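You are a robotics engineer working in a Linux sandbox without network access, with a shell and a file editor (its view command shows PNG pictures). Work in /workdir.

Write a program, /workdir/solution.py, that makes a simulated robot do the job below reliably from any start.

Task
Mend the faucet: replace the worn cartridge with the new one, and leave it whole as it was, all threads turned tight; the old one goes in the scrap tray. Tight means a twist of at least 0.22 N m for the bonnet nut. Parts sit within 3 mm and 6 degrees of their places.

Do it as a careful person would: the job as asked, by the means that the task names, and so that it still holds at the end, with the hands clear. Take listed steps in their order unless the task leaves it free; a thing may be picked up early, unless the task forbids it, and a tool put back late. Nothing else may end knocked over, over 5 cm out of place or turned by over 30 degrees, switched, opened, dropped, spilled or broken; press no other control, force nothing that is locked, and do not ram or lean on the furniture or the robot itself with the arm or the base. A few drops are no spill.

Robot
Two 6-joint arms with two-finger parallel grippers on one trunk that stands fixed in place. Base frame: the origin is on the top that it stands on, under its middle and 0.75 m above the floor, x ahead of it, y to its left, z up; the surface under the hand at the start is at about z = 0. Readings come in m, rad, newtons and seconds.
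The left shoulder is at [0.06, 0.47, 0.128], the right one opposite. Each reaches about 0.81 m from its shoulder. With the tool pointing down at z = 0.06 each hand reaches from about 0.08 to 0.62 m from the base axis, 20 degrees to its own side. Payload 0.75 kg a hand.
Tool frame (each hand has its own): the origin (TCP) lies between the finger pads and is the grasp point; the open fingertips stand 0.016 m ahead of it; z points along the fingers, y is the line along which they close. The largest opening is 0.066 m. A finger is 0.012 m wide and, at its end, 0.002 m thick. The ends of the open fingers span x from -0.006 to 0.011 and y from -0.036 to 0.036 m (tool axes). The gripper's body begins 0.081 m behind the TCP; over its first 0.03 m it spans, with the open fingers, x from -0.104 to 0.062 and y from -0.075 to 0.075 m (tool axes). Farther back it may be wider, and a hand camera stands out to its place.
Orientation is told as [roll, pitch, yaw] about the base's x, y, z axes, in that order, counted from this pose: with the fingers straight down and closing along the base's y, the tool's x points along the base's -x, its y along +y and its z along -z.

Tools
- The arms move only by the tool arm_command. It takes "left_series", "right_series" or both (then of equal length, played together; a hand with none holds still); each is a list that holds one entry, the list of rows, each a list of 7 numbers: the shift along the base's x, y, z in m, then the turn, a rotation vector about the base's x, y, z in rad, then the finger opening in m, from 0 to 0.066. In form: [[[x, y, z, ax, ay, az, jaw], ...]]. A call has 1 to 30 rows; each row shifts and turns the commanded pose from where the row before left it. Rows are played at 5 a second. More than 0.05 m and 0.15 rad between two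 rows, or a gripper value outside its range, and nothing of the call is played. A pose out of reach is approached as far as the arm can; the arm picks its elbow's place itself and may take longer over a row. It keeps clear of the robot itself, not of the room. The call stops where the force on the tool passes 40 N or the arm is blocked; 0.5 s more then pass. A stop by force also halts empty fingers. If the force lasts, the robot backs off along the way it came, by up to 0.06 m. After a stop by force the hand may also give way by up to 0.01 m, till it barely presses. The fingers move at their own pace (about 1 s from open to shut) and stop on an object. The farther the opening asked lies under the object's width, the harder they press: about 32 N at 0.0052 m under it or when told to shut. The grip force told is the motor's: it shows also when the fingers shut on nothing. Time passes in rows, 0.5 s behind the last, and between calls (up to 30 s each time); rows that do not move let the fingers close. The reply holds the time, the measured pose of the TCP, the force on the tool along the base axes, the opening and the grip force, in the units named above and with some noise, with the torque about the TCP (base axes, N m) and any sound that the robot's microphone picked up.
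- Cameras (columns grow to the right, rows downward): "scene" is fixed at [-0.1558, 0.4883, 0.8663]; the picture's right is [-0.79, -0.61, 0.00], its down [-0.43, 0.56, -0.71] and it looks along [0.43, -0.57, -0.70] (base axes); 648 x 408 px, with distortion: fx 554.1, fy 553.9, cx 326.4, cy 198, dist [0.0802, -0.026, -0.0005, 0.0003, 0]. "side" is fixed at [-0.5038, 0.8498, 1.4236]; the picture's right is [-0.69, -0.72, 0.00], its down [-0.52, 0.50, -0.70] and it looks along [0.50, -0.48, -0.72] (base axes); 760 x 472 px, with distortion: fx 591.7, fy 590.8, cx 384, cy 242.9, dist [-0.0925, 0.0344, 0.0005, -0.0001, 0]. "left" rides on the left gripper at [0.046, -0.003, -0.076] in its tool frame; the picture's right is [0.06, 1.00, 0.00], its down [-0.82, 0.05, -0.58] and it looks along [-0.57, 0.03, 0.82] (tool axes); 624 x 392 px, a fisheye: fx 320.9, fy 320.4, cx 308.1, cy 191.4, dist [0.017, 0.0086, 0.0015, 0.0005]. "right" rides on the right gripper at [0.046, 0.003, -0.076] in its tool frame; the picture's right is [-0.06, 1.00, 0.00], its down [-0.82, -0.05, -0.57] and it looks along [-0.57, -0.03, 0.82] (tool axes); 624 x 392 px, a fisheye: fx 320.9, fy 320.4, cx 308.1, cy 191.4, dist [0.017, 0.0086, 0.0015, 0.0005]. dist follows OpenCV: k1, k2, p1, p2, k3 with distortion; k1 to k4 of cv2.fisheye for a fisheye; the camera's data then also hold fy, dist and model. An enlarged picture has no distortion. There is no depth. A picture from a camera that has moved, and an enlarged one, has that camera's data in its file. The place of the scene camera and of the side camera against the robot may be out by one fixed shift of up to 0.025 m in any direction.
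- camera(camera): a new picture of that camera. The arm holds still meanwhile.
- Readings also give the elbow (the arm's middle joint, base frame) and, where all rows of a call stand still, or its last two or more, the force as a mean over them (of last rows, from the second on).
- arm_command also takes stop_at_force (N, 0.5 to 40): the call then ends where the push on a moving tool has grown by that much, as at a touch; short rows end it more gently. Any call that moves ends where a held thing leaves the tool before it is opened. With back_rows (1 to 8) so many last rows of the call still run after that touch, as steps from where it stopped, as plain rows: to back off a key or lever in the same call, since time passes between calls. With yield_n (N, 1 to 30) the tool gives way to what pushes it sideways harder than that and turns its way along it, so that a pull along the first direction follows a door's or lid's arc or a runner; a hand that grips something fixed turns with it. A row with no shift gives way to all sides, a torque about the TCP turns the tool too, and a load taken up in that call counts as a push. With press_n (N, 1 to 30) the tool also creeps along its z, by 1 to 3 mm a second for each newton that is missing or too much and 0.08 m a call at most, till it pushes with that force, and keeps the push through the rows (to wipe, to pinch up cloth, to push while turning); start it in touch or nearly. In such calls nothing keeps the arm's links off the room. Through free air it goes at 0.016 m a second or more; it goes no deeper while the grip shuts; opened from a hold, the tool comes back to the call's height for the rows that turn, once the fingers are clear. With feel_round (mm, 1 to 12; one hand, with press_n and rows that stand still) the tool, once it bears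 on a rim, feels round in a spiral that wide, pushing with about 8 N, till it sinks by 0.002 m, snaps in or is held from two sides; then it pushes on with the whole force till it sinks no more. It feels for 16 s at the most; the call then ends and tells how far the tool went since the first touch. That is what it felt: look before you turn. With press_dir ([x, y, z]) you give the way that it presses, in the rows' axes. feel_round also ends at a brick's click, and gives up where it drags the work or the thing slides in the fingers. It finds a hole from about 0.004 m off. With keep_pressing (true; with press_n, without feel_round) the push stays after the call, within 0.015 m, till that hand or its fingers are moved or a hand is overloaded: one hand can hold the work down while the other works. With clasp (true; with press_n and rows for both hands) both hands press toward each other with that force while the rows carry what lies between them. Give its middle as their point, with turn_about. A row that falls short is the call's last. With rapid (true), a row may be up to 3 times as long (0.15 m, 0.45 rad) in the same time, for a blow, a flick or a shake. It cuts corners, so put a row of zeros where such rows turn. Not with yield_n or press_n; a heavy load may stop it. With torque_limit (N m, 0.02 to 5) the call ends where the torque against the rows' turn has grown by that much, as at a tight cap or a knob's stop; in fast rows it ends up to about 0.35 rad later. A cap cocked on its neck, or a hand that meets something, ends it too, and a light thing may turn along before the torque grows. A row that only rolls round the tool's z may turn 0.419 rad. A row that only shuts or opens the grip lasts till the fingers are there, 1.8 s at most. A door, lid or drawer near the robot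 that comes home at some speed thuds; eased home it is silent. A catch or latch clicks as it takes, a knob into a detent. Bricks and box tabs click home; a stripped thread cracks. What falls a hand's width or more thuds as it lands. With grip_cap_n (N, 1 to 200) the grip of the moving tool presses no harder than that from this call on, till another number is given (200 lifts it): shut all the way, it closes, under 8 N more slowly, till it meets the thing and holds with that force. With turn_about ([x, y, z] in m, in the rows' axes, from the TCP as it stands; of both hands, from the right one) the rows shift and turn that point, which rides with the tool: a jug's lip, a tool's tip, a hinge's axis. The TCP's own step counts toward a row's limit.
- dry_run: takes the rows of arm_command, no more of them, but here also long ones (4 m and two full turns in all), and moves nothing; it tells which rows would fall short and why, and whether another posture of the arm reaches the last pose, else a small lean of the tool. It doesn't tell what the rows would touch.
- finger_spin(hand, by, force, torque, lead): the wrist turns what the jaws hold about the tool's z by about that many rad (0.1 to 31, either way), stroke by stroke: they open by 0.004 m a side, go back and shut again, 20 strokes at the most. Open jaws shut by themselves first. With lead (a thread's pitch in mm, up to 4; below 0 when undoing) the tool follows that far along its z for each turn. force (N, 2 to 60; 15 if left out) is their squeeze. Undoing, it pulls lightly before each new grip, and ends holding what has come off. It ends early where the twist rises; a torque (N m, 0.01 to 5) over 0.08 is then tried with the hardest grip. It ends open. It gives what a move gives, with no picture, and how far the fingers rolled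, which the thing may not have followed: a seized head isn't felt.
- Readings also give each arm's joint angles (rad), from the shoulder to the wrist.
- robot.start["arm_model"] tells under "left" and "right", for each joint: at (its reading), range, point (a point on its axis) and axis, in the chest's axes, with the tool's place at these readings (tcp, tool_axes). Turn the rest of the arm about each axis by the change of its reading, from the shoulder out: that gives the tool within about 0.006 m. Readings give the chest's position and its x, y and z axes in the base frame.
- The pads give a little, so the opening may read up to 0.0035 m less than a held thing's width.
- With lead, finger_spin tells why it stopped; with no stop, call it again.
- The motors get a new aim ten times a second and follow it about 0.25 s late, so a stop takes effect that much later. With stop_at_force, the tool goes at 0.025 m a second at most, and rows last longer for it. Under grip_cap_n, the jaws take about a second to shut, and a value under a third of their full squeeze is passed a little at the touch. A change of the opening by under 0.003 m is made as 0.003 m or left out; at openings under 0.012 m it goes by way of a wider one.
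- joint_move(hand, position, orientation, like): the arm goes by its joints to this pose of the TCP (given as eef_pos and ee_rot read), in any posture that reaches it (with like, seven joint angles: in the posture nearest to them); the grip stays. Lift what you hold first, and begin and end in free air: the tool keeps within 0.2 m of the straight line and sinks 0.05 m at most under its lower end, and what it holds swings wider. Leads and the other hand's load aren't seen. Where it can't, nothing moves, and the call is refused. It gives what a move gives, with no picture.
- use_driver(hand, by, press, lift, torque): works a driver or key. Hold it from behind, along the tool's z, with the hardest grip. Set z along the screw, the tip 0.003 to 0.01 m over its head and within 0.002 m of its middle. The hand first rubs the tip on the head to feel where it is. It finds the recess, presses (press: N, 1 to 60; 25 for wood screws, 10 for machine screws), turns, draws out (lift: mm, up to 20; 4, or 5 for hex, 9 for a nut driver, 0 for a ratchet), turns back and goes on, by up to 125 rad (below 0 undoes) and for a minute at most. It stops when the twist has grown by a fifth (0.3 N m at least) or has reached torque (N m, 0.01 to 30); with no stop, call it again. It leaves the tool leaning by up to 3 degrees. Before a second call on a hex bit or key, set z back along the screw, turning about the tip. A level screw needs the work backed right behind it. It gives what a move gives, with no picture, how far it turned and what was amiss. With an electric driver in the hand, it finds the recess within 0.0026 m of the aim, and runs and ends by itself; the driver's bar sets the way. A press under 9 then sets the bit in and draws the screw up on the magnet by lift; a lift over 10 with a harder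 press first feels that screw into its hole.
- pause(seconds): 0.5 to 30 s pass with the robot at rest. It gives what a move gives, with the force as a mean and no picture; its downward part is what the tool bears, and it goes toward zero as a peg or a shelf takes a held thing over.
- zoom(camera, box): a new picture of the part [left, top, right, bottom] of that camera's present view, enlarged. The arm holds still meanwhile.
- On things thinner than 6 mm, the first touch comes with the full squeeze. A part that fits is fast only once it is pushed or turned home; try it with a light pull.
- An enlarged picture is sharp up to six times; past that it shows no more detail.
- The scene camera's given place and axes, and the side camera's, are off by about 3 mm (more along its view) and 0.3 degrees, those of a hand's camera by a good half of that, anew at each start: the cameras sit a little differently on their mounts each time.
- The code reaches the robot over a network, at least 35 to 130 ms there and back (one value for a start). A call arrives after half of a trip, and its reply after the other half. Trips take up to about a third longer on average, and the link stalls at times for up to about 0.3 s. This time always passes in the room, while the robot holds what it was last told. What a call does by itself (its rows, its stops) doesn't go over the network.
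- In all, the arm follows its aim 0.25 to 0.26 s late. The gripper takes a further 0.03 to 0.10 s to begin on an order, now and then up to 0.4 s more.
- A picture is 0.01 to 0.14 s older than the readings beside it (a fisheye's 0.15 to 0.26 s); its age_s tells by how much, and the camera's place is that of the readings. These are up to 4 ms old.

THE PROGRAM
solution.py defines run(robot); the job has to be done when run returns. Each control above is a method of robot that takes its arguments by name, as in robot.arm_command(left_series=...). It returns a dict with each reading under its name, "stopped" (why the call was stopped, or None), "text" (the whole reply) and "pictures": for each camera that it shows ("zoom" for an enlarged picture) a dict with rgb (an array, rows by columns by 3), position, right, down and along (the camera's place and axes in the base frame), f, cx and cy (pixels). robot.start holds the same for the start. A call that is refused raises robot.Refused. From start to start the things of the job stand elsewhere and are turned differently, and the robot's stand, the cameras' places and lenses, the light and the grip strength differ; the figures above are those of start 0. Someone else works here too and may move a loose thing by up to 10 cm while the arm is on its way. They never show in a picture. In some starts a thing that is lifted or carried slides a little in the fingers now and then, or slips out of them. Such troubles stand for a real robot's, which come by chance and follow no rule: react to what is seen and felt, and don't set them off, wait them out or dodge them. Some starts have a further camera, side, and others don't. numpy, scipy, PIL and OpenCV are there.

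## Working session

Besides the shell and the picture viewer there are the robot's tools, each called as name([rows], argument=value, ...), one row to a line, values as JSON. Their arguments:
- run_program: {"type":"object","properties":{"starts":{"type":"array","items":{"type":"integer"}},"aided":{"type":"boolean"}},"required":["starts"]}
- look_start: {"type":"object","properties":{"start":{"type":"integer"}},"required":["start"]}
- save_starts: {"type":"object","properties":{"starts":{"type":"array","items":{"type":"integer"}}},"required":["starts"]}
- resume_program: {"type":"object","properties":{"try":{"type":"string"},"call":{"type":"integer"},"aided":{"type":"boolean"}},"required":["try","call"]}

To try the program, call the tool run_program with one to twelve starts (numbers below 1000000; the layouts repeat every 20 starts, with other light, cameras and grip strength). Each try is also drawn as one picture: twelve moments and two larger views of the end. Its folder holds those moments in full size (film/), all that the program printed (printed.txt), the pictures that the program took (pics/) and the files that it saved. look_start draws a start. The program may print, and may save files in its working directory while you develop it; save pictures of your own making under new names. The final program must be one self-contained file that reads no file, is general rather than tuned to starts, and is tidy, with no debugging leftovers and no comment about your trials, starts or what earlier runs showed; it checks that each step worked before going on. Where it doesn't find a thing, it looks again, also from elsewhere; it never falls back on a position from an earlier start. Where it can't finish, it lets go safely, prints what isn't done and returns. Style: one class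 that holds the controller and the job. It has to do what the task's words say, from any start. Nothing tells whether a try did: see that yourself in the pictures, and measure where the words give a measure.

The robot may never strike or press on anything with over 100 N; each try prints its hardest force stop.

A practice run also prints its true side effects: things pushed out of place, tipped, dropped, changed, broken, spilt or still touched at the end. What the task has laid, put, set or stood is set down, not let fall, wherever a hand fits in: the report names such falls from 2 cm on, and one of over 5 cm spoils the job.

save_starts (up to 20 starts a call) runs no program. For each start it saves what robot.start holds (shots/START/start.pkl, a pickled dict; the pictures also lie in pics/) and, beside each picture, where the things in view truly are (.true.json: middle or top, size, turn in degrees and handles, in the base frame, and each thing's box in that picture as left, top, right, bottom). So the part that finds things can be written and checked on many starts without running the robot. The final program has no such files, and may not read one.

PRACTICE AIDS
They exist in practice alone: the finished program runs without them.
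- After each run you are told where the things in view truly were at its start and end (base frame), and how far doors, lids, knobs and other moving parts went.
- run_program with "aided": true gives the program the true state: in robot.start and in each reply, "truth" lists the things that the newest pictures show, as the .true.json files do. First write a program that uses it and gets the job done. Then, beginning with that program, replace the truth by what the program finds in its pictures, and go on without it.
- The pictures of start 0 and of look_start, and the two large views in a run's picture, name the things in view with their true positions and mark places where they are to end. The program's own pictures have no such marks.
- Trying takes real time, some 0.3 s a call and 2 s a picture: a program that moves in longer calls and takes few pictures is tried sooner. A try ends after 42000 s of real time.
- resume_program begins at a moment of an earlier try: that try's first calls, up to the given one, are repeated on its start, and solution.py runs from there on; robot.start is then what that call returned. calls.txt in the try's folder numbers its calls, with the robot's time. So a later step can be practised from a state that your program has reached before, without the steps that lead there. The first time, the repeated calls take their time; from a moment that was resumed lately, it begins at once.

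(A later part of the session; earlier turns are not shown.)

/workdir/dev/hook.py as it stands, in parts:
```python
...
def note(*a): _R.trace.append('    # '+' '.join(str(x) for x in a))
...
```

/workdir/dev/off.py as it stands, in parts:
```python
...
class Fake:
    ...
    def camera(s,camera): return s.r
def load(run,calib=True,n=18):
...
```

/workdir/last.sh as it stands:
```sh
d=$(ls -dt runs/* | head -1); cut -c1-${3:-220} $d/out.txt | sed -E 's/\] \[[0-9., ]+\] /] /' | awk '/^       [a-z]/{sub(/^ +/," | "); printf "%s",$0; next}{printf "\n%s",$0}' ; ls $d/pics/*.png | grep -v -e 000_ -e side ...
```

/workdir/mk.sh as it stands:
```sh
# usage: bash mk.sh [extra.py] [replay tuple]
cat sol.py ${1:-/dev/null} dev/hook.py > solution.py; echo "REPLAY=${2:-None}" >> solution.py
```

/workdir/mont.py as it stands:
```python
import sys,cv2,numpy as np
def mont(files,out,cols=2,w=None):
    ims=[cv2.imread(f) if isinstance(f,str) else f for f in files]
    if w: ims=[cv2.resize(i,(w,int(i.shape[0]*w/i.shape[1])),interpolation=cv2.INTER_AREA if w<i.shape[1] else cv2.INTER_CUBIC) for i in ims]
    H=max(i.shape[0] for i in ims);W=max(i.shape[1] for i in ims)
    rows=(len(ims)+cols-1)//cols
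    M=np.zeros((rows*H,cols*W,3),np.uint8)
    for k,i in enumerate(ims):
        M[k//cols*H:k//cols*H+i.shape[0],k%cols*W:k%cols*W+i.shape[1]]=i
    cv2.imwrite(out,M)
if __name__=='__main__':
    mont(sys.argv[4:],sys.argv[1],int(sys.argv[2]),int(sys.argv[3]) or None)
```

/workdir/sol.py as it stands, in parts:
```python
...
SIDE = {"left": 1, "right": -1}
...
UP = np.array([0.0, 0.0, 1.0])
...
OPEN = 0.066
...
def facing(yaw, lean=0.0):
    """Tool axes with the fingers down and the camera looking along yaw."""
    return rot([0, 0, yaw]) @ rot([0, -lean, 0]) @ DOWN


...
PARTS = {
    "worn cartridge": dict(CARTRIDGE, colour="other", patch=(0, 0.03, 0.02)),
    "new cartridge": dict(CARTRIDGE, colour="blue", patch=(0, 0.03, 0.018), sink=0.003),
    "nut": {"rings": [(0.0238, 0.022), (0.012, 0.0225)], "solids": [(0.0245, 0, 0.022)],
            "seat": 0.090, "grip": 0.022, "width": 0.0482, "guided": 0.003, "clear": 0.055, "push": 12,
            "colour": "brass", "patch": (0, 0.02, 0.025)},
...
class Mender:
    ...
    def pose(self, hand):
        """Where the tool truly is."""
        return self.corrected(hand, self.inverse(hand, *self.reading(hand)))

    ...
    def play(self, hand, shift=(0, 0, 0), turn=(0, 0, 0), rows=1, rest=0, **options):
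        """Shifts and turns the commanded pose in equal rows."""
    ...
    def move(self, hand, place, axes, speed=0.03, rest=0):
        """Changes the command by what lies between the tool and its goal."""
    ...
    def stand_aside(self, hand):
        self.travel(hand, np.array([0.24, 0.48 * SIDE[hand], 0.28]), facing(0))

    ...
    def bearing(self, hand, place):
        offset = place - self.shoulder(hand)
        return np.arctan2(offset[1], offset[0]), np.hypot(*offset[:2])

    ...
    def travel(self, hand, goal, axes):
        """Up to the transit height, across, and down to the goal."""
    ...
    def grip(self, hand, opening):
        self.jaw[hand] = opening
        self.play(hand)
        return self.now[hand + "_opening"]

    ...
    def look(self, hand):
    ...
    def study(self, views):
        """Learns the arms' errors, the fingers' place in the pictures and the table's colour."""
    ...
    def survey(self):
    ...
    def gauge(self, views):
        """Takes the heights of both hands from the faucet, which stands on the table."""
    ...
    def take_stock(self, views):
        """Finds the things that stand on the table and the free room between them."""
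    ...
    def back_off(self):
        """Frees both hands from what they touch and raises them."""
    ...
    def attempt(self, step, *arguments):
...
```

run_program(starts=[21,22,3,24,25,26,27,28,30,31,32,33], aided=true)

```text
start 21: the program ran to its end; ended at 670 s after 526 calls; force stops 0; side effects: none; picture: runs/019_start21/film.png
truly, at the start (base frame, m): spare faucet middle [0.177, -0.023, 0.05], turned -62.0 degrees; new cartridge middle [0.225, 0.183, 0.042], turned 123.0 degrees; trim dome middle [0.204, -0.009, 0.105], turned -62.0 degrees; mixer lever middle [0.18, -0.021, 0.144], turned -62.0 degrees; scrap tray top [0.26, -0.23, 0.004], turned -78.0 degrees; faucet leaflet middle [0.463, 0.023, 0.133], turned -92.0 degrees; scrap tray middle [0.26, -0.23, 0.013], turned -78.0 degrees; parts tray middle [0.26, 0.245, 0.005], turned -90.0 degrees
truly, at the end (base frame, m): spare faucet middle [0.179, -0.028, 0.05], turned -66.0 degrees; new cartridge middle [0.206, -0.016, 0.104], turned 111.0 degrees; trim dome middle [0.206, -0.017, 0.105], turned -63.0 degrees; bonnet nut middle [0.206, -0.016, 0.102], turned -152.0 degrees; mixer lever middle [0.187, -0.206, 0.027], turned 151.0 degrees; worn cartridge middle [0.263, -0.231, 0.042], turned -98.0 degrees; scrap tray top [0.26, -0.23, 0.004], turned -78.0 degrees; orange t-shirt middle [0.336, 0.503, 0.036], its own corners (two of the hem, then the upper outer ends) [[0.34, 0.424, 0.005], [0.332, 0.496, 0.005], [0.434, 0.552, 0.005], [0.259, 0.448, 0.005]], the middle of its top edge [0.359, 0.587, 0.009], 21% lying open; washing tub middle [0.345, 0.5, 0.035], turned -90.0 degrees; scrap tray middle [0.26, -0.23, 0.013], turned -78.0 degrees; parts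 tray middle [0.26, 0.245, 0.005], turned -90.0 degrees; faucet leaflet middle [0.463, 0.023, 0.133], turned -92.0 degrees
Trying again: the lever slipped out of the fingers.
527 KeyError: 'lever lost'

start 22: the program ran to its end; ended at 109 s after 67 calls; force stops 0; side effects: faucet lever is still touched; picture: runs/019_start22/film.png
truly, at the start (base frame, m): spare faucet middle [0.191, 0.019, 0.05], turned -88.0 degrees; new cartridge middle [0.202, 0.295, 0.042], turned -137.0 degrees; trim dome middle [0.221, 0.02, 0.105], turned -88.0 degrees; mixer lever middle [0.194, 0.019, 0.144], turned -88.0 degrees; scrap tray top [0.272, -0.211, 0.004], turned -75.0 degrees; faucet leaflet middle [0.47, 0.121, 0.133], turned -87.0 degrees; scrap tray middle [0.272, -0.211, 0.013], turned -75.0 degrees; parts tray middle [0.203, 0.28, 0.005], turned -95.0 degrees
truly, at the end (base frame, m): spare faucet middle [0.192, 0.019, 0.05], turned -88.0 degrees; new cartridge middle [0.202, 0.295, 0.042], turned -137.0 degrees; trim dome middle [0.222, 0.021, 0.105], turned -89.0 degrees; mixer lever middle [0.09, -0.039, 0.044], turned -130.0 degrees; worn cartridge middle [0.221, 0.02, 0.104], turned -88.0 degrees; scrap tray top [0.272, -0.211, 0.004], turned -75.0 degrees; faucet leaflet middle [0.47, 0.121, 0.133], turned -87.0 degrees; scrap tray middle [0.272, -0.211, 0.013], turned -75.0 degrees; parts tray middle [0.203, 0.28, 0.005], turned -95.0 degrees
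Trying again: the lever slipped out of the fingers.
68 KeyError: 'lever lost'

start 3: the program ran to its end; ended at 740 s after 569 calls; force stops 0; side effects: none; picture: runs/019_start3/film.png
truly, at the start (base frame, m): spare faucet middle [0.201, 0.035, 0.05], turned -49.0 degrees; new cartridge middle [0.293, 0.276, 0.042], turned -157.0 degrees; trim dome middle [0.223, 0.054, 0.105], turned -49.0 degrees; mixer lever middle [0.203, 0.037, 0.144], turned -49.0 degrees; scrap tray top [0.324, -0.178, 0.004], turned -79.0 degrees; parts tray middle [0.269, 0.289, 0.005], turned -79.0 degrees; scrap tray middle [0.324, -0.178, 0.013], turned -79.0 degrees; faucet leaflet middle [0.533, 0.071, 0.133], turned -91.0 degrees; orange t-shirt middle [0.386, 0.553, 0.036], its own corners (two of the hem, then the upper outer ends) [[0.39, 0.474, 0.005], [0.382, 0.546, 0.005], [0.484, 0.602, 0.005], [0.309, 0.498, 0.005]], the middle of its top edge [0.409, 0.637, 0.009], 21% lying open; washing tub middle [0.395, 0.55, 0.035], turned -90.0 degrees
truly, at the end (base frame, m): spare faucet middle [0.202, 0.042, 0.05], turned -46.0 degrees; new cartridge middle [0.223, 0.062, 0.104], turned 177.0 degrees; trim dome middle [0.223, 0.062, 0.105], turned -52.0 degrees; mixer lever middle [0.204, 0.044, 0.144], turned -46.0 degrees; worn cartridge middle [0.326, -0.18, 0.042], turned -75.0 degrees; scrap tray top [0.324, -0.178, 0.004], turned -79.0 degrees; orange t-shirt middle [0.386, 0.553, 0.036], its own corners (two of the hem, then the upper outer ends) [[0.39, 0.474, 0.005], [0.382, 0.546, 0.005], [0.484, 0.602, 0.005], [0.309, 0.498, 0.005]], the middle of its top edge [0.409, 0.637, 0.009], 21% lying open; washing tub middle [0.395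, 0.55, 0.035], turned -90.0 degrees; parts tray middle [0.269, 0.289, 0.005], turned -79.0 degrees; scrap tray middle [0.324, -0.178, 0.013], turned -79.0 degrees

start 24: the simulator could not run this start; take another

start 25: the program ran to its end; ended at 742 s after 574 calls; force stops 0; side effects: none; picture: runs/019_start25/film.png
truly, at the start (base frame, m): spare faucet middle [0.273, -0.017, 0.05], turned -53.0 degrees; new cartridge middle [0.401, 0.205, 0.042], turned -4.0 degrees; trim dome middle [0.296, 0.001, 0.105], turned -53.0 degrees; mixer lever middle [0.275, -0.015, 0.144], turned -53.0 degrees; scrap tray top [0.365, -0.267, 0.004], turned -79.0 degrees; parts tray middle [0.341, 0.242, 0.005], turned -90.0 degrees; scrap tray middle [0.365, -0.267, 0.013], turned -79.0 degrees; faucet leaflet middle [0.573, -0.025, 0.133], turned -88.0 degrees; orange t-shirt middle [0.436, 0.503, 0.036], its own corners (two of the hem, then the upper outer ends) [[0.44, 0.424, 0.005], [0.432, 0.496, 0.005], [0.534, 0.552, 0.005], [0.359, 0.448, 0.005]], the middle of its top edge [0.459, 0.587, 0.009], 21% lying open; washing tub middle [0.445, 0.5, 0.035], turned -90.0 degrees
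truly, at the end (base frame, m): spare faucet middle [0.273, -0.016, 0.05], turned -53.0 degrees; new cartridge middle [0.296, 0.001, 0.104], turned -30.0 degrees; trim dome middle [0.297, 0.001, 0.105], turned -53.0 degrees; mixer lever middle [0.275, -0.014, 0.144], turned -55.0 degrees; worn cartridge middle [0.364, -0.272, 0.042], turned -87.0 degrees; scrap tray top [0.365, -0.267, 0.004], turned -79.0 degrees; orange t-shirt middle [0.436, 0.503, 0.036], its own corners (two of the hem, then the upper outer ends) [[0.44, 0.424, 0.005], [0.432, 0.496, 0.005], [0.534, 0.552, 0.005], [0.359, 0.448, 0.005]], the middle of its top edge [0.459, 0.587, 0.009], 21% lying open; washing tub middle [0.445, 0.5, 0.035], turned -90.0 degrees; scrap tray middle [0.365, -0.267, 0.013], turned -79.0 degrees; parts tray middle [0.341, 0.242, 0.005], turned -90.0 degrees

start 26: the simulator could not run this start; take another

start 27: the simulator could not run this start; take another

start 28: the program ran to its end; ended at 766 s after 582 calls; force stops 0; side effects: none; picture: runs/019_start28/film.png
truly, at the start (base frame, m): spare faucet middle [0.187, -0.073, 0.05], turned -103.0 degrees; new cartridge middle [0.231, 0.124, 0.042], turned 163.0 degrees; trim dome middle [0.216, -0.079, 0.105], turned -103.0 degrees; mixer lever middle [0.19, -0.073, 0.144], turned -103.0 degrees; scrap tray top [0.226, -0.293, 0.004], turned -85.0 degrees; orange t-shirt middle [0.336, 0.453, 0.036], its own corners (two of the hem, then the upper outer ends) [[0.34, 0.374, 0.005], [0.332, 0.446, 0.005], [0.434, 0.502, 0.005], [0.259, 0.398, 0.005]], the middle of its top edge [0.359, 0.537, 0.009], 21% lying open; washing tub middle [0.345, 0.45, 0.035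], turned -90.0 degrees; scrap tray middle [0.226, -0.293, 0.013], turned -85.0 degrees; faucet leaflet middle [0.474, -0.059, 0.133], turned -93.0 degrees; parts tray middle [0.249, 0.201, 0.005], turned -96.0 degrees
truly, at the end (base frame, m): spare faucet middle [0.189, -0.078, 0.05], turned -106.0 degrees; new cartridge middle [0.218, -0.086, 0.104], turned 153.0 degrees; trim dome middle [0.217, -0.087, 0.105], turned -103.0 degrees; bonnet nut middle [0.218, -0.086, 0.102], turned 170.0 degrees; mixer lever middle [0.192, -0.078, 0.144], turned -107.0 degrees; worn cartridge middle [0.222, -0.292, 0.042], turned -122.0 degrees; scrap tray top [0.226, -0.293, 0.004], turned -85.0 degrees; orange t-shirt middle [0.336, 0.453, 0.036], its own corners (two of the hem, then the upper outer ends) [[0.34, 0.374, 0.005], [0.332, 0.446, 0.005], [0.434, 0.502, 0.005], [0.259, 0.398, 0.005]], the middle of its top edge [0.359, 0.537, 0.009], 21% lying open; washing tub middle [0.345, 0.45, 0.035], turned -90.0 degrees; scrap tray middle [0.226, -0.293, 0.013], turned -85.0 degrees; parts tray middle [0.249, 0.201, 0.005], turned -96.0 degrees

start 30: the program ran to its end; ended at 800 s after 583 calls; force stops 0; side effects: none; picture: runs/019_start30/film.png
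truly, at the start (base frame, m): spare faucet middle [0.286, -0.027, 0.05], turned -64.0 degrees; new cartridge middle [0.292, 0.212, 0.042], turned -15.0 degrees; trim dome middle [0.313, -0.015, 0.105], turned -64.0 degrees; mixer lever middle [0.289, -0.026, 0.144], turned -64.0 degrees; scrap tray top [0.323, -0.268, 0.004], turned -59.0 degrees; scrap tray middle [0.323, -0.268, 0.013], turned -59.0 degrees; parts tray middle [0.291, 0.247, 0.005], turned -89.0 degrees; faucet leaflet middle [0.529, -0.014, 0.133], turned -90.0 degrees; orange t-shirt middle [0.386, 0.503, 0.036], its own corners (two of the hem, then the upper outer ends) [[0.39, 0.424, 0.005], [0.382, 0.496, 0.005], [0.484, 0.552, 0.005], [0.309, 0.448, 0.005]], the middle of its top edge [0.409, 0.587, 0.009], 21% lying open; washing tub middle [0.395, 0.5, 0.035], turned -90.0 degrees
truly, at the end (base frame, m): spare faucet middle [0.287, -0.028, 0.05], turned -65.0 degrees; new cartridge middle [0.314, -0.016, 0.104], turned -30.0 degrees; trim dome middle [0.314, -0.016, 0.105], turned -65.0 degrees; bonnet nut middle [0.314, -0.016, 0.102], turned -171.0 degrees; mixer lever middle [0.29, -0.027, 0.144], turned -66.0 degrees; worn cartridge middle [0.324, -0.268, 0.042], turned -88.0 degrees; scrap tray top [0.323, -0.268, 0.004], turned -59.0 degrees; orange t-shirt middle [0.386, 0.503, 0.036], its own corners (two of the hem, then the upper outer ends) [[0.39, 0.424, 0.005], [0.382, 0.496, 0.005], [0.484, 0.552, 0.005], [0.309, 0.448, 0.005]], the middle of its top edge [0.409, 0.587, 0.009], 21% lying open; washing tub middle [0.395, 0.5, 0.035], turned -90.0 degrees; scrap tray middle [0.323, -0.268, 0.013], turned -59.0 degrees; parts tray middle [0.291, 0.247, 0.005], turned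 -89.0 degrees

start 31: the program ran to its end; ended at 819 s after 600 calls; force stops 0; side effects: none; picture: runs/019_start31/film.png
truly, at the start (base frame, m): spare faucet middle [0.258, -0.059, 0.05], turned -98.0 degrees; new cartridge middle [0.27, 0.187, 0.042], turned 10.0 degrees; trim dome middle [0.287, -0.063, 0.105], turned -98.0 degrees; mixer lever middle [0.261, -0.06, 0.144], turned -98.0 degrees; scrap tray top [0.3, -0.291, 0.004], turned -95.0 degrees; scrap tray middle [0.3, -0.291, 0.013], turned -95.0 degrees; parts tray middle [0.284, 0.195, 0.005], turned -98.0 degrees; faucet leaflet middle [0.532, -0.063, 0.133], turned -96.0 degrees
truly, at the end (base frame, m): spare faucet middle [0.262, -0.066, 0.05], turned -102.0 degrees; new cartridge middle [0.291, -0.072, 0.104], turned -7.0 degrees; trim dome middle [0.291, -0.072, 0.105], turned -99.0 degrees; bonnet nut middle [0.291, -0.072, 0.102], turned -178.0 degrees; mixer lever middle [0.266, -0.065, 0.144], turned -105.0 degrees; worn cartridge middle [0.297, -0.288, 0.042], turned -122.0 degrees; scrap tray top [0.3, -0.291, 0.004], turned -95.0 degrees; orange t-shirt middle [0.386, 0.453, 0.036], its own corners (two of the hem, then the upper outer ends) [[0.39, 0.374, 0.005], [0.382, 0.446, 0.005], [0.484, 0.502, 0.005], [0.309, 0.398, 0.005]], the middle of its top edge [0.409, 0.537, 0.009], 21% lying open; washing tub middle [0.395, 0.45, 0.035], turned -90.0 degrees; scrap tray middle [0.3, -0.291, 0.013], turned -95.0 degrees; parts tray middle [0.284, 0.195, 0.005], turned -98.0 degrees

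start 32: the program ran to its end; ended at 1222 s after 1086 calls; force stops 0; side effects: none; picture: runs/019_start32/film.png
truly, at the start (base frame, m): spare faucet middle [0.295, -0.011, 0.05], turned -105.0 degrees; new cartridge middle [0.394, 0.206, 0.042], turned -26.0 degrees; trim dome middle [0.323, -0.019, 0.105], turned -105.0 degrees; mixer lever middle [0.298, -0.012, 0.144], turned -105.0 degrees; scrap tray top [0.402, -0.23, 0.004], turned -91.0 degrees; scrap tray middle [0.402, -0.23, 0.013], turned -91.0 degrees; parts tray middle [0.36, 0.247, 0.005], turned -80.0 degrees; faucet leaflet middle [0.579, -0.062, 0.133], turned -91.0 degrees
truly, at the end (base frame, m): spare faucet middle [0.297, -0.017, 0.05], turned -108.0 degrees; new cartridge middle [0.324, -0.026, 0.105], turned -37.0 degrees; trim dome middle [0.16, 0.026, 0.017], turned -86.0 degrees; bonnet nut middle [0.089, -0.017, 0.012], turned -134.0 degrees; mixer lever middle [0.237, -0.162, 0.018], turned -90.0 degrees; worn cartridge middle [0.4, -0.228, 0.042], turned -133.0 degrees; scrap tray top [0.402, -0.23, 0.004], turned -91.0 degrees; orange t-shirt middle [0.436, 0.503, 0.036], its own corners (two of the hem, then the upper outer ends) [[0.44, 0.424, 0.005], [0.432, 0.496, 0.005], [0.534, 0.552, 0.005], [0.359, 0.448, 0.005]], the middle of its top edge [0.459, 0.587, 0.009], 21% lying open; washing tub middle [0.445, 0.5, 0.035], turned -90.0 degrees; parts tray middle [0.36, 0.247, 0.005], turned -80.0 degrees; scrap tray middle [0.402, -0.23, 0.013], turned -91.0 degrees
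Trying again: the fingers did not close on the nut.
Trying again: the nut is not where it stood.
Trying again: the fingers did not close on the nut.
Trying again: the fingers did not close on the nut.
Trying again: the fingers did not close on the nut.
1087 RuntimeError: gave up

start 33: the simulator could not run this start; take another
```

```bash
cd /workdir; for s in 21 22; do echo == $s; n=$(grep -n TROUBLE runs/019_start$s/out.txt | head -1 | cut -d: -f1); sed -n "$((n-17)),$((n))p" runs/019_start$s/out.txt | sed -E 's/ +/ /g; s/\|(faucet|new|dome|nut|worn)[^|]*//g' | cut -c1-190; done; echo == 32; grep -n -E '#' runs/019_start32/out.txt | sed -E 's/ +/ /g' | awk '/park nut/{p=1} p' | head -32 | cut -c1-100 | tr '\n' '|'
```

```text
== 21
507 r move<travel<find p=[ 98.8 -170.1 214.4] z=[ 2.5 -1. ] yaw=0.6 F=[0.5, 7.4, 2.5] Tz=0.0 o=0.0657 
508 r move<travel<find p=[ 100.4 -175.1 89. ] z=[0.1 0.9] yaw=-0.4 F=[-0.6, 0.5, 3.6] Tz=0.02 o=0.0657 
509 cam right |lever [71, -173, 18] -90 0 
 # lever [ 100.1 -172.6 -0.7] -0.4 0.45
510 r move<take<fit p=[ 100.5 -172.8 53.7] z=[-0. -0.1] yaw=-0.4 F=[0.8, 1.1, 3.4] Tz=-0.04 o=0.0657 
511 r move<steer<descend p=[ 99.6 -172.9 48.5] z=[ 0. -0.1] yaw=-0.2 F=[0.0, 1.7, 4.3] Tz=-0.04 o=0.0657 
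512 r move<steer<descend p=[ 99.8 -172.1 42.5] z=[ 0.1 -0.1] yaw=-0.1 F=[0.6, 1.3, 3.5] Tz=-0.05 o=0.0657 
513 r move<steer<descend p=[ 99.5 -172.5 37. ] z=[-0.1 -0. ] yaw=-0.3 F=[0.4, 1.6, 3.5] Tz=0.02 o=0.0657 
514 r move<steer<descend p=[ 100.2 -172.3 31. ] z=[-0.2 0.1] yaw=-0.5 F=[-0.5, 2.0, 4.0] Tz=0.01 o=0.0657 
515 r move<steer<descend p=[ 100.2 -173.2 27.7] z=[-0.2 -0. ] yaw=-0.5 F=[0.6, 1.2, 4.3] Tz=0.03 o=0.0657 
516 r move<steer<descend p=[ 101. -172.9 24.9] z=[0.1 0.2] yaw=-0.5 F=[0.3, 1.7, 4.2] Tz=-0.05 o=0.0657 
517 r move<steer<descend p=[ 101.1 -173. 21.3] z=[ 0.1 -0.1] yaw=-0.6 F=[0.1, 1.8, 4.0] Tz=-0.01 o=0.0657 
518 r move<steer<descend p=[ 100.3 -172.3 18.8] z=[ 0.1 -0.1] yaw=-0.5 F=[-0.8, 1.5, 3.5] Tz=0.03 o=0.0657 
 # miss [-0.1 0.3 0.2] True
519 r grip<close_on<take p=[ 99.5 -172.7 18.2] z=[ 0.2 -0.2] yaw=-0.6 F=[1.6, 1.3, 3.5] Tz=-0.03 o=0.0393 
520 r move<fit<attempt p=[ 98.7 -179.4 38.9] z=[ 0. -1.7] yaw=-0.4 F=[0.1, -0.7, -6.3] Tz=0.07 o=0.0393 
521 r move<travel<find p=[ 99.4 -174.6 196.1] z=[-0.1 -1.5] yaw=-0.4 F=[-0.7, -0.2, -0.7] Tz=-0.03 o=0.0 ['heard: thud', 'stopped in row 6 (right hand): the held thing left the tool; the com
 # TROUBLE the lever slipped out of the fingers
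== 22
48 l move<steer<descend p=[222.9 19. 162.1] z=[-0.1 0.1] yaw=1.6 F=[1.4, -7.0, 2.6] Tz=0.02 o=0.0659 
49 l move<steer<descend p=[223.1 18.7 152.2] z=[0. 0.] yaw=1.6 F=[2.6, -7.6, 2.8] Tz=0.0 o=0.0659 
50 l move<steer<descend p=[222.5 19.7 148.2] z=[-0. 0.1] yaw=1.6 F=[4.0, -9.6, 1.6] Tz=-0.01 o=0.0659 
51 l move<steer<descend p=[222.7 19. 147.1] z=[ 0. -0.1] yaw=1.3 F=[1.1, -5.6, 1.1] Tz=0.02 o=0.0659 
52 l move<steer<descend p=[222.2 18.8 146.6] z=[-0.1 -0.2] yaw=1.2 F=[2.9, -6.2, 2.6] Tz=-0.02 o=0.0659 
53 l move<steer<descend p=[223.1 18.8 145.6] z=[-0. -0.3] yaw=1.4 F=[1.8, -6.8, 2.7] Tz=-0.01 o=0.0659 
 # miss [-0. -0.5 -0.6] True
54 l grip<close_on<take p=[223.3 19.6 145.1] z=[-0. -0.1] yaw=1.4 F=[2.5, -4.4, 3.7] Tz=-0.02 o=0.0392 
55 l pull_off<remove<attempt p=[223.3 19.6 145.1] z=[-0. -0.1] yaw=1.4 F=[-0.3, -1.6, -4.2] Tz=-0.03 o=0.0392 
56 l pull_off<remove<attempt p=[223.4 19.8 145.2] z=[-0.1 -0. ] yaw=1.5 F=[-1.8, 3.3, -11.5] Tz=0.04 o=0.0392 
57 l pull_off<remove<attempt p=[223.6 20.5 149.8] z=[-0.4 0.1] yaw=1.5 F=[-0.1, -0.6, -4.3] Tz=-0.02 o=0.0392 ['heard: pop']
58 l pull_off<remove<attempt p=[223.6 20.6 152.4] z=[-0.4 0.3] yaw=1.6 F=[0.6, 1.0, -6.6] Tz=-0.01 o=0.0392 
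59 l pull_off<remove<attempt p=[223.7 20.7 156.8] z=[-0.4 0.3] yaw=1.6 F=[-0.3, 3.2, -4.6] Tz=0.02 o=0.0392 
60 l pull_off<remove<attempt p=[223.4 21.4 159.3] z=[-0.5 0.6] yaw=1.7 F=[-0.6, 0.7, -4.2] Tz=-0.01 o=0.0392 
61 l move<steer<pull_off p=[223.4 20. 174.7] z=[-0.4 0.3] yaw=1.7 F=[-1.6, 3.9, -6.0] Tz=-0.02 o=0.0392 
 # park lever -2
62 l move<travel<set_down p=[223.3 20.1 213.9] z=[-0.1 -0.3] yaw=1.6 F=[-1.6, 7.0, -3.8] Tz=-0.03 o=0.0 ['stopped in row 2 (left hand): the held thing left the tool; the commanded pose is no
 # TROUBLE the lever slipped out of the fingers
== 32
255: # park nut 12|260: # hold nut [-1.2 0.6 0.7] [ 0. -1. 0.] 0.4|272: # set [145. -87.3 -0.4]|282: # nut [144.9 -87.8 -0.2] -1.0 0.45|286: # faucet [325.7 -21.1 0.3] -17.2 0.44|296: # miss [ 0.9 -0.2 0.7] True|310: # hold worn cartridge [-0.7 0.2 1.8] [-0.1 -0.9 -0. ] 0.28|311: # scrap tray [ 401.5 -225. -0.6] -1.7 0.43|315: # hold worn cartridge [-0.3 -0.1 -0. ] [ 0.1 -0.2 0. ] 0.28|327: # set [ 401.9 -224.5 3.1]|338: # worn cartridge [ 401.1 -225. 4.1] -40.8 0.44|344: # new cartridge [390.8 206.2 4.6] 0.0 0.5|354: # miss [ 0.7 -0.3 0.8] True|360: # hold new cartridge [4.7 0.5 4. ] [-0.9 9. -0.1] 0.28|361: # faucet [323.8 -25.1 0.4] -16.9 0.44|373: # left [ 0.6 -0.9 24.1]|386: # home [ 0.9 -3.9 -4.7]|397: # faucet [321.9 -25.1 0.3] -16.9 0.4|398: # seated new cartridge [-0.5 0.3 1.3] 0.0 0.42|403: # nut [145. -87.8 -0.2] -1.0 0.45|412: # miss [ 1. -0.6 -1. ] True|414: # TROUBLE the fingers did not close on the nut|429: # nut [136.5 -76. 0. ] -1.0 0.01|430: # TROUBLE the nut is not where it stood|478: # stock faucet [ 0.3246 -0.023 0.0016] -0.31 0.37|479: # stock scrap tray [ 0.4004 -0.2273 -0.0026] -0.03 0.41|480: # stock lever [ 0.2643 -0.1592 -0.0003] -0.0 0.43|481: # stock dome [ 0.1607 0.0289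 -0.0006] 0.08 0.37|482: # stock nut [ 0.0899 -0.0174 0.0015] -0.0 0.42|483: # stock worn cartridge [ 0.4019 -0.2245 0.0032] -0.71 0.42|487: # nut [ 89.4 -15. -0.6] -0.0 0.46|559: # miss [ 2.6 -0. -29. ] False|
```

```bash
cd /workdir; cat > dev/holds.py <<'E'
import sys,glob,re
for d in sorted(sum([glob.glob(f'/workdir/runs/{p}*') for p in sys.argv[1:]],[])):
    try: L=open(d+'/out.txt').read().split('\n')
    except: continue
    o=[]
    for l in L:
        if '# hold' in l:
            a,b=[[float(x) for x in t.split()] for t in re.findall(r'\[([^]]*)\]',l)]; n=l.split()[2][:3]; sc=float(l.split()[-1])
            o.append(n+(f'({a[0]:.0f},{a[2]:.0f},{b[1]:.0f}d,{sc})' if abs(a[0])>2.6 or abs(a[2])>3.2 or abs(b[1])>3.5 or sc<.25 else ''))
        if 'TROUBLE' in l: o.append('!'+l.split('TROUBLE')[1][:28])
    print(d.split('/')[-1],' '.join(o[:24]))
E
python3 dev/holds.py 018 019; sed -n 404,416p runs/019_start32/out.txt | cut -c1-150; grep -h -E '# (park|pressed|tight|agree)' runs/019_start*/out.txt | sed -E 's/ +/ /g; s/ # //' | cut -c1-50 | sort | awk '{printf "%s | ",$0}'
```

```text
018_start0 lev dom nut wor wor new nut dom lev
018_start16 lev dom nut(-3,-6,-12d,0.41) wor(-4,8,-0d,0.3) wor new(2,8,8d,0.29) nut dom lev
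018_start9 lev dom nut wor(-5,2,-5d,0.35) wor new nut dom lev
019_start21 lev dom nut wor wor new nut dom ! the lever slipped out of th
019_start22 ! the lever slipped out of th
019_start25 lev dom nut wor wor new nut dom lev
019_start28 lev dom nut wor(-13,6,-8d,0.26) wor(8,-5,3d,0.28) new nut(-2,4,-1d,0.41) dom(-2,5,-1d,0.39) lev
019_start3 lev dom nut wor(-0,4,0d,0.31) wor new nut dom lev
019_start30 lev dom nut wor(-3,3,-1d,0.29) wor new nut dom lev
019_start31 lev dom nut wor(-3,1,-3d,0.33) wor new nut dom lev
019_start32 lev(-1,2,-4d,0.48) dom nut wor wor new(5,4,9d,0.28) ! the fingers did not close o ! the nut is not where it sto ! the fingers did not close o ! the fingers did not close o ! the fingers did not close o
353 r move<take<fit p=[144.2 -86.5  57.7] z=[-0.1  0.1] yaw=77.7 F=[-0.3, 1.6, 3.8] Tz=-0.04 o=0.066 
354 r move<steer<descend p=[144.1 -87.3  51.2] z=[-0.1  0.1] yaw=77.6 F=[0.0, 2.0, 3.3] Tz=0.0 o=0.066 
355 r move<steer<descend p=[144.8 -87.5  45. ] z=[-0. -0.] yaw=77.6 F=[0.2, 2.3, 3.9] Tz=-0.01 o=0.066 
356 r move<steer<descend p=[145.  -87.5  38.8] z=[0.  0.1] yaw=77.5 F=[-0.5, 1.8, 2.9] Tz=-0.04 o=0.066 
357 r move<steer<descend p=[145.1 -87.6  32.8] z=[0.1 0. ] yaw=77.4 F=[0.5, 1.2, 3.0] Tz=-0.03 o=0.066 
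358 r move<steer<descend p=[145.4 -87.2  30. ] z=[0.1 0. ] yaw=77.3 F=[0.8, 1.6, 4.0] Tz=-0.02 o=0.066 
359 r move<steer<descend p=[145.3 -88.4  26.8] z=[0.1 0. ] yaw=77.3 F=[0.7, 1.6, 2.0] Tz=-0.05 o=0.066 
360 r move<steer<descend p=[145.3 -88.9  23. ] z=[ 0.  -0.4] yaw=77.2 F=[-0.3, -1.4, 1.7] Tz=0.0 o=0.066 
    # miss [ 1.  -0.6 -1. ] True
361 r grip<close_on<take p=[145.2 -89.1  22.6] z=[ 0.  -0.5] yaw=77.2 F=[-0.3, -1.2, 2.4] Tz=-0.01 o=0.0 
    # TROUBLE the fingers did not close on the nut
362 r grip<let_go<back_off p=[145.1 -89.5  22.4] z=[ 0.  -0.5] yaw=77.2 F=[-0.8, -0.7, 1.6] Tz=0.0 o=0.066 
363 r move<steer<let_go p=[144.2 -93.8  23.1] z=[-0.3 -1.9] yaw=77.2 F=[-0.3, -2.2, -4.3] Tz=0.06 o=0.066 
agree 401 | agree 457 | agree 474 | agree 478 | agree 488 | agree 703 | agree 788 | agree 970 | park dome 12 | park dome 12 | park dome 12 | park dome 14 | park dome 14 | park dome 15 | park dome 4 | park lever -2 | park lever 12 | park lever 12 | park lever 12 | park lever 12 | park lever 12 | park lever 13 | park lever 13 | park nut 0 | park nut 12 | park nut 12 | park nut 12 | park nut 12 | park nut 13 | park nut 14 | pressed [ 0. 2.1 -0.9] 20.6 True | pressed [ 1. -0.6 2. ] 21.5 True | pressed [-0. 0. -0.7] 17.5 True | pressed [-0.4 0.3 -1.3] 18.6 True | pressed [-0.5 -0.2 0.2] 23.3 True | tight 0.36 0.08 0.0 | tight 0.37 0.06 0.0 | tight 0.37 0.08 0.0 | tight 0.4 0.05 0.0 | tight 0.4 0.12 0.0 | tight 0.42 0.08 0.0 | 
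```

```bash
cd /workdir; ls runs/019_start32/pics | grep png | sed -n 48,56p; python3 - <<'E'
import pickle,cv2,numpy as np,sys
sys.path.insert(0,'.')
import mont
ims=[]
for run,idx in (('019_start32',[395,396,400,401,402,403,404]),):
    L=pickle.load(open(f'runs/{run}/log.pkl','rb'))
    c=[i for i,(n,k,r) in enumerate(L) if n=='camera' and 330<i<380]
    print(c)
    for i in c[-2:]: ims.append(np.ascontiguousarray(list(L[i][2]['pictures'].values())[0]['rgb'][...,::-1]))
for s in (21,22):
    im=cv2.imread(f'runs/019_start{s}/film.png'); ims.append(im[600:,:640])
mont.mont(ims,'m1.png',2,620)
E
```

```text
424_left.png
426_left.png
428_left.png
431_left.png
433_left.png
435_left.png
437_left.png
439_left.png
443_right.png
[348, 352, 375]
```

View /workdir/m1.png

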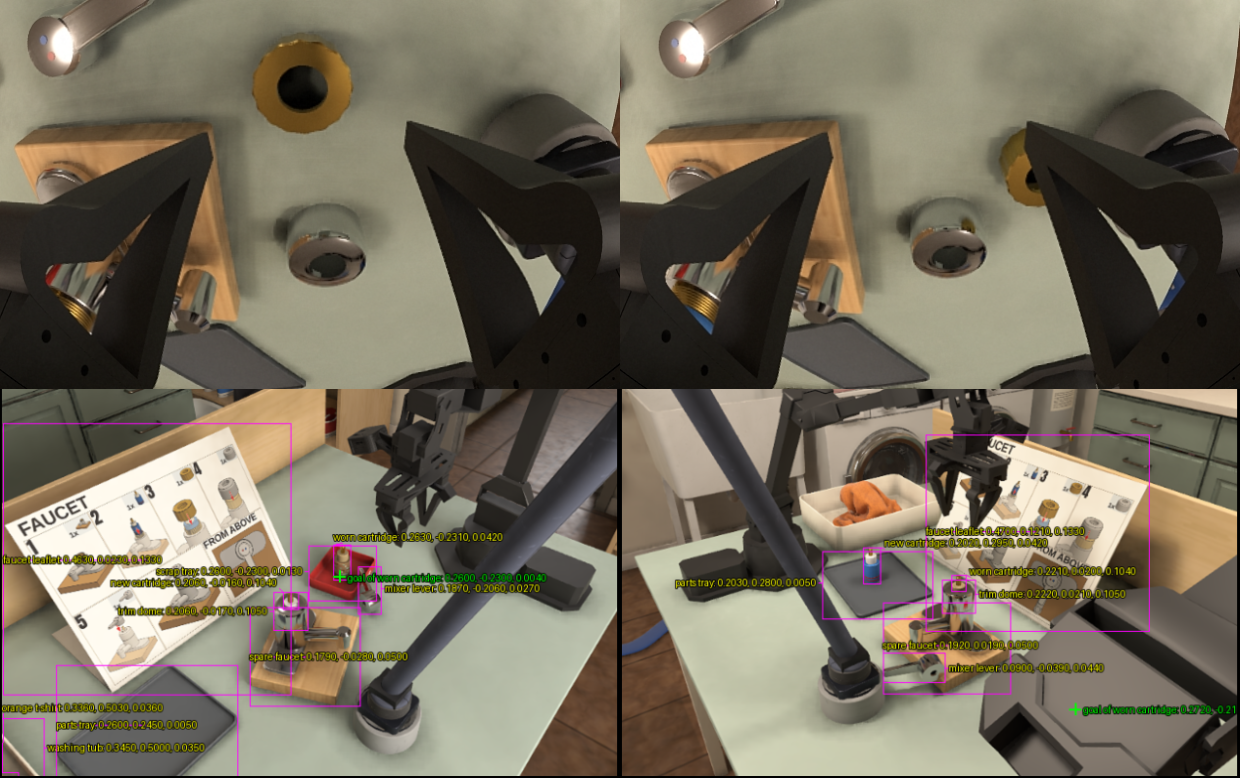

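```bash
cd /workdir; cat > dev/d3.py <<'E'

class Dev(Mender):
    def set_down(s,h,place,yaw):
        for i in range(8):
            s.look(h); s.play(h,.005*UP)
        for i in range(3):
            s.play(h,-.03*UP); s.play(h,.03*UP); s.look(h)
        raise KeyError('end')
E
bash mk.sh dev/d3.py "('019_start22',61)"
```

```text
(no output)
```

resume_program(try="019_start22", call=61, aided=true)

```text
start 22: the program ran to its end; ended at 131 s after 7 calls; force stops 0; side effects: none; picture: runs/020_start22/film.png
truly, at the start (base frame, m): spare faucet middle [0.191, 0.019, 0.05], turned -88.0 degrees; new cartridge middle [0.202, 0.295, 0.042], turned -137.0 degrees; trim dome middle [0.221, 0.02, 0.105], turned -88.0 degrees; mixer lever middle [0.194, 0.019, 0.144], turned -88.0 degrees; scrap tray top [0.272, -0.211, 0.004], turned -75.0 degrees; faucet leaflet middle [0.47, 0.121, 0.133], turned -87.0 degrees; scrap tray middle [0.272, -0.211, 0.013], turned -75.0 degrees; parts tray middle [0.203, 0.28, 0.005], turned -95.0 degrees
truly, at the end (base frame, m): spare faucet middle [0.192, 0.019, 0.05], turned -88.0 degrees; new cartridge middle [0.202, 0.295, 0.042], turned -137.0 degrees; trim dome middle [0.221, 0.021, 0.105], turned -88.0 degrees; mixer lever middle [0.086, -0.12, 0.014], turned 157.0 degrees; worn cartridge middle [0.221, 0.02, 0.104], turned -88.0 degrees; scrap tray top [0.272, -0.211, 0.004], turned -75.0 degrees; faucet leaflet middle [0.47, 0.121, 0.133], turned -87.0 degrees; scrap tray middle [0.272, -0.211, 0.013], turned -75.0 degrees; parts tray middle [0.203, 0.28, 0.005], turned -95.0 degrees
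Trying again: the lever slipped out of the fingers.
69 KeyError: 'lever lost'
```

```bash
cd /workdir; d=$(ls -d runs/0*_start22 | tail -1); awk '/park lever/{p=1} p' $d/out.txt | head -40 | sed -E 's/ +/ /g; s/\|(faucet|new|dome|nut|worn)[^|]*//g' | cut -c1-170
```

```text
 # park lever -2
62 cam left |lever [86, -120, 14] 157 175 
 # hold lever [12.4 0.1 10.4] [-0.3 9.1 0.6] 0.1
63 l set_down<remove<attempt p=[223.3 18.8 178.2] z=[-0.3 -0.1] yaw=1.6 F=[1.8, -7.0, 2.8] Tz=-0.01 o=0.0 ['stopped in row 1 (left hand): the held thing left the tool; th
 # TROUBLE the lever slipped out of the fingers
64 l grip<let_go<back_off p=[223.7 19.1 178.3] z=[-0. -0.] yaw=1.6 F=[-0.7, 1.7, -0.4] Tz=-0.01 o=0.0659 
65 l move<steer<let_go p=[222.8 20.2 187.5] z=[-0.2 0.1] yaw=1.5 F=[-2.8, 7.4, -3.6] Tz=0.03 o=0.0659 
66 l move<steer<let_go p=[223. 19.7 202.3] z=[-0.1 -0.3] yaw=1.5 F=[-3.4, 10.5, -4.3] Tz=0.0 o=0.0659 
67 l move<steer<let_go p=[223.3 18.7 212.3] z=[-0.1 -0.3] yaw=1.5 F=[-4.5, 10.5, -5.3] Tz=0.02 o=0.0659 
68 l move<steer<let_go p=[223. 19.3 223.5] z=[-0.1 -0.3] yaw=1.5 F=[-3.5, 11.7, -4.8] Tz=0.0 o=0.0659 
 # Traceback (most recent call last):
 File "solution.py", line 977, in run
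 try: m.work()
 ~~~~~~^^
 File "solution.py", line 927, in work
 self.attempt(self.remove, name)
 ~~~~~~~~~~~~^^^^^^^^^^^^^^^^^^^
 File "solution.py", line 913, in attempt
 return step(*arguments)
 File "solution.py", line 860, in remove
 raise KeyError(name + " lost")
KeyError: 'lever lost'
```

```bash
cd /workdir; cat > solution.py <<'E'
import pickle
def run(robot):
    log=[]
    def see(r):
        c=robot.camera(camera='left'); log.append(c['pictures']['left']['rgb'])
        t=[t for t in c['truth'] if t['name']=='mixer lever']
        print(r['time'],r['left_eef_pos'][2],r['left_opening'],r['left_grip_force'],t and (t[0]['centre'],t[0]['tilt']))
        return r['left_opening']>.02
    r=robot.start; see(r)
    for i in range(3):
        r=robot.pause(seconds=5); see(r)
    for i in range(14):
        r=robot.arm_command(left_series=[[[0,0,.004,0,0,0,0]]])
        if not see(r): break
    pickle.dump(log,open('p.pkl','wb'))
E
```

```text
(no output)
```

resume_program(try="019_start22", call=59, aided=true)

```text
start 22: the program ran to its end; ended at 121 s after 19 calls; force stops 0; side effects: none; picture: runs/021_start22/film.png
truly, at the start (base frame, m): spare faucet middle [0.191, 0.019, 0.05], turned -88.0 degrees; new cartridge middle [0.202, 0.295, 0.042], turned -137.0 degrees; trim dome middle [0.221, 0.02, 0.105], turned -88.0 degrees; mixer lever middle [0.194, 0.019, 0.144], turned -88.0 degrees; scrap tray top [0.272, -0.211, 0.004], turned -75.0 degrees; faucet leaflet middle [0.47, 0.121, 0.133], turned -87.0 degrees; scrap tray middle [0.272, -0.211, 0.013], turned -75.0 degrees; parts tray middle [0.203, 0.28, 0.005], turned -95.0 degrees
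truly, at the end (base frame, m): spare faucet middle [0.192, 0.019, 0.05], turned -88.0 degrees; new cartridge middle [0.202, 0.295, 0.042], turned -137.0 degrees; trim dome middle [0.221, 0.02, 0.105], turned -88.0 degrees; mixer lever middle [0.152, -0.123, 0.015], turned -171.0 degrees; worn cartridge middle [0.221, 0.02, 0.104], turned -88.0 degrees; scrap tray top [0.272, -0.211, 0.004], turned -75.0 degrees; faucet leaflet middle [0.47, 0.121, 0.133], turned -87.0 degrees; scrap tray middle [0.272, -0.211, 0.013], turned -75.0 degrees; parts tray middle [0.203, 0.28, 0.005], turned -95.0 degrees
99.3 0.1539 0.0392 28.9 ([0.195, 0.02, 0.156], 0)
104.9 0.1553 0.0392 28.8 ([0.195, 0.02, 0.157], 0)
110.5 0.1566 0.0392 28.8 ([0.195, 0.02, 0.158], 0)
116.1 0.1574 0.0392 28.7 ([0.195, 0.02, 0.159], 0)
116.9 0.1575 0.0392 29.2 ([0.194, 0.021, 0.159], 0)
117.8 0.1627 0.0392 28.8 ([0.194, 0.021, 0.165], 0)
118.6 0.1664 0.0392 28.8 ([0.194, 0.021, 0.168], 0)
119.4 0.1715 0.0392 28.6 ([0.194, 0.02, 0.174], 0)
120.2 0.1764 0.0403 0.1 ([0.185, 0.015, 0.12], 96)
121.2 0.178 0.0 22.8 ([0.151, -0.122, 0.016], 96)
```

```bash
cd /workdir; df -h /workdir | tail -1; du -sh runs | tail -1; cat > dev/d4.py <<'E'

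class Dev(Mender):
    def drop(s,h,place):
        name=s.held[h][0]; p,R=s.pose(h); u=s.rng.random()
        if u>.45:
            q=p+(place-p)*(1 if u>.75 else s.rng.random()); s.travel(h,np.r_[q[:2],.2],R)
            if u>.88: s.move(h,np.r_[q[:2],.14],R)
        else: s.move(h,p+[*s.rng.normal(0,.003,2),s.rng.uniform(0,.03)],R)
        del s.held[h]; s.grip(h,PARTS[name]['width']+.004); s.grip(h,OPEN); s.places[name]=None; s.back_off()
        note('DROP',name,round(u,2)); V=s.survey()
        T=[t for n,k,r in s.robot.log[-45:] for t in r.get('truth',[]) if name in t['name'] and 'centre' in t]
        if not T: note('GONE',name); return
        c=np.array(T[-1]['centre']); note('AT',name,c,T[-1]['yaw'],T[-1]['tilt'])
        h='left' if c[1]>0 else 'right'; b,d=s.bearing(h,c)
        if d>.53 or d<.15 or c[0]>s.places['faucet'][0][0]+.09 or np.hypot(*c[:2])<.09: return
        for a in (0,2.1,-2.1) if np.hypot(*c[:2])>.15 else (-1.2*SIDE[h]*-1,1.8*SIDE[h]):
            s.travel(h,np.r_[c[:2],.19],facing(b+a)); s.look(h)
        s.stand_aside(h)
    def set_down(s,h,place,yaw): s.drop(h,place)
    def put_on(s,h):
        p,R=s.pose(h); f=s.places['faucet'][0]; s.travel(h,np.r_[(p+(f-p)*s.rng.choice([0,1]))[:2],.2],R); s.drop(h,f); raise KeyError('end')
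    def work(s):
        s.rng=np.random.default_rng(int(abs(s.now['right_eef_pos'][0]*1e4+s.now['left_joint angles'][3]*1e6)))
        views=s.survey(); s.study(views); s.gauge(views); s.take_stock(views); note(s.height_error)
        for name in ('lever','dome','nut','worn cartridge'): s.attempt(s.remove,name)
        s.attempt(s.fit,'new cartridge')
E
bash mk.sh dev/d4.py; python3 - <<'E'
import pickle
s=pickle.load(open('/workdir/shots/0/start.pkl','rb')); print(s['arm_model']['left']['range'],s['arm_model']['right']['range'])
E
```

```text
/dev/vda        252G  3.3G   78G   5% /
1.9G	runs
[[-3.05433, 3.05433], [-1.81514, 1.22173], [0.0, 0.0], [0.03491, 3.10669], [-3.05433, 3.05433], [-1.8326, 2.19911], [-3.05433, 3.05433]] [[-3.05433, 3.05433], [-1.81514, 1.22173], [0.0, 0.0], [0.03491, 3.10669], [-3.05433, 3.05433], [-1.8326, 2.19911], [-3.05433, 3.05433]]
```

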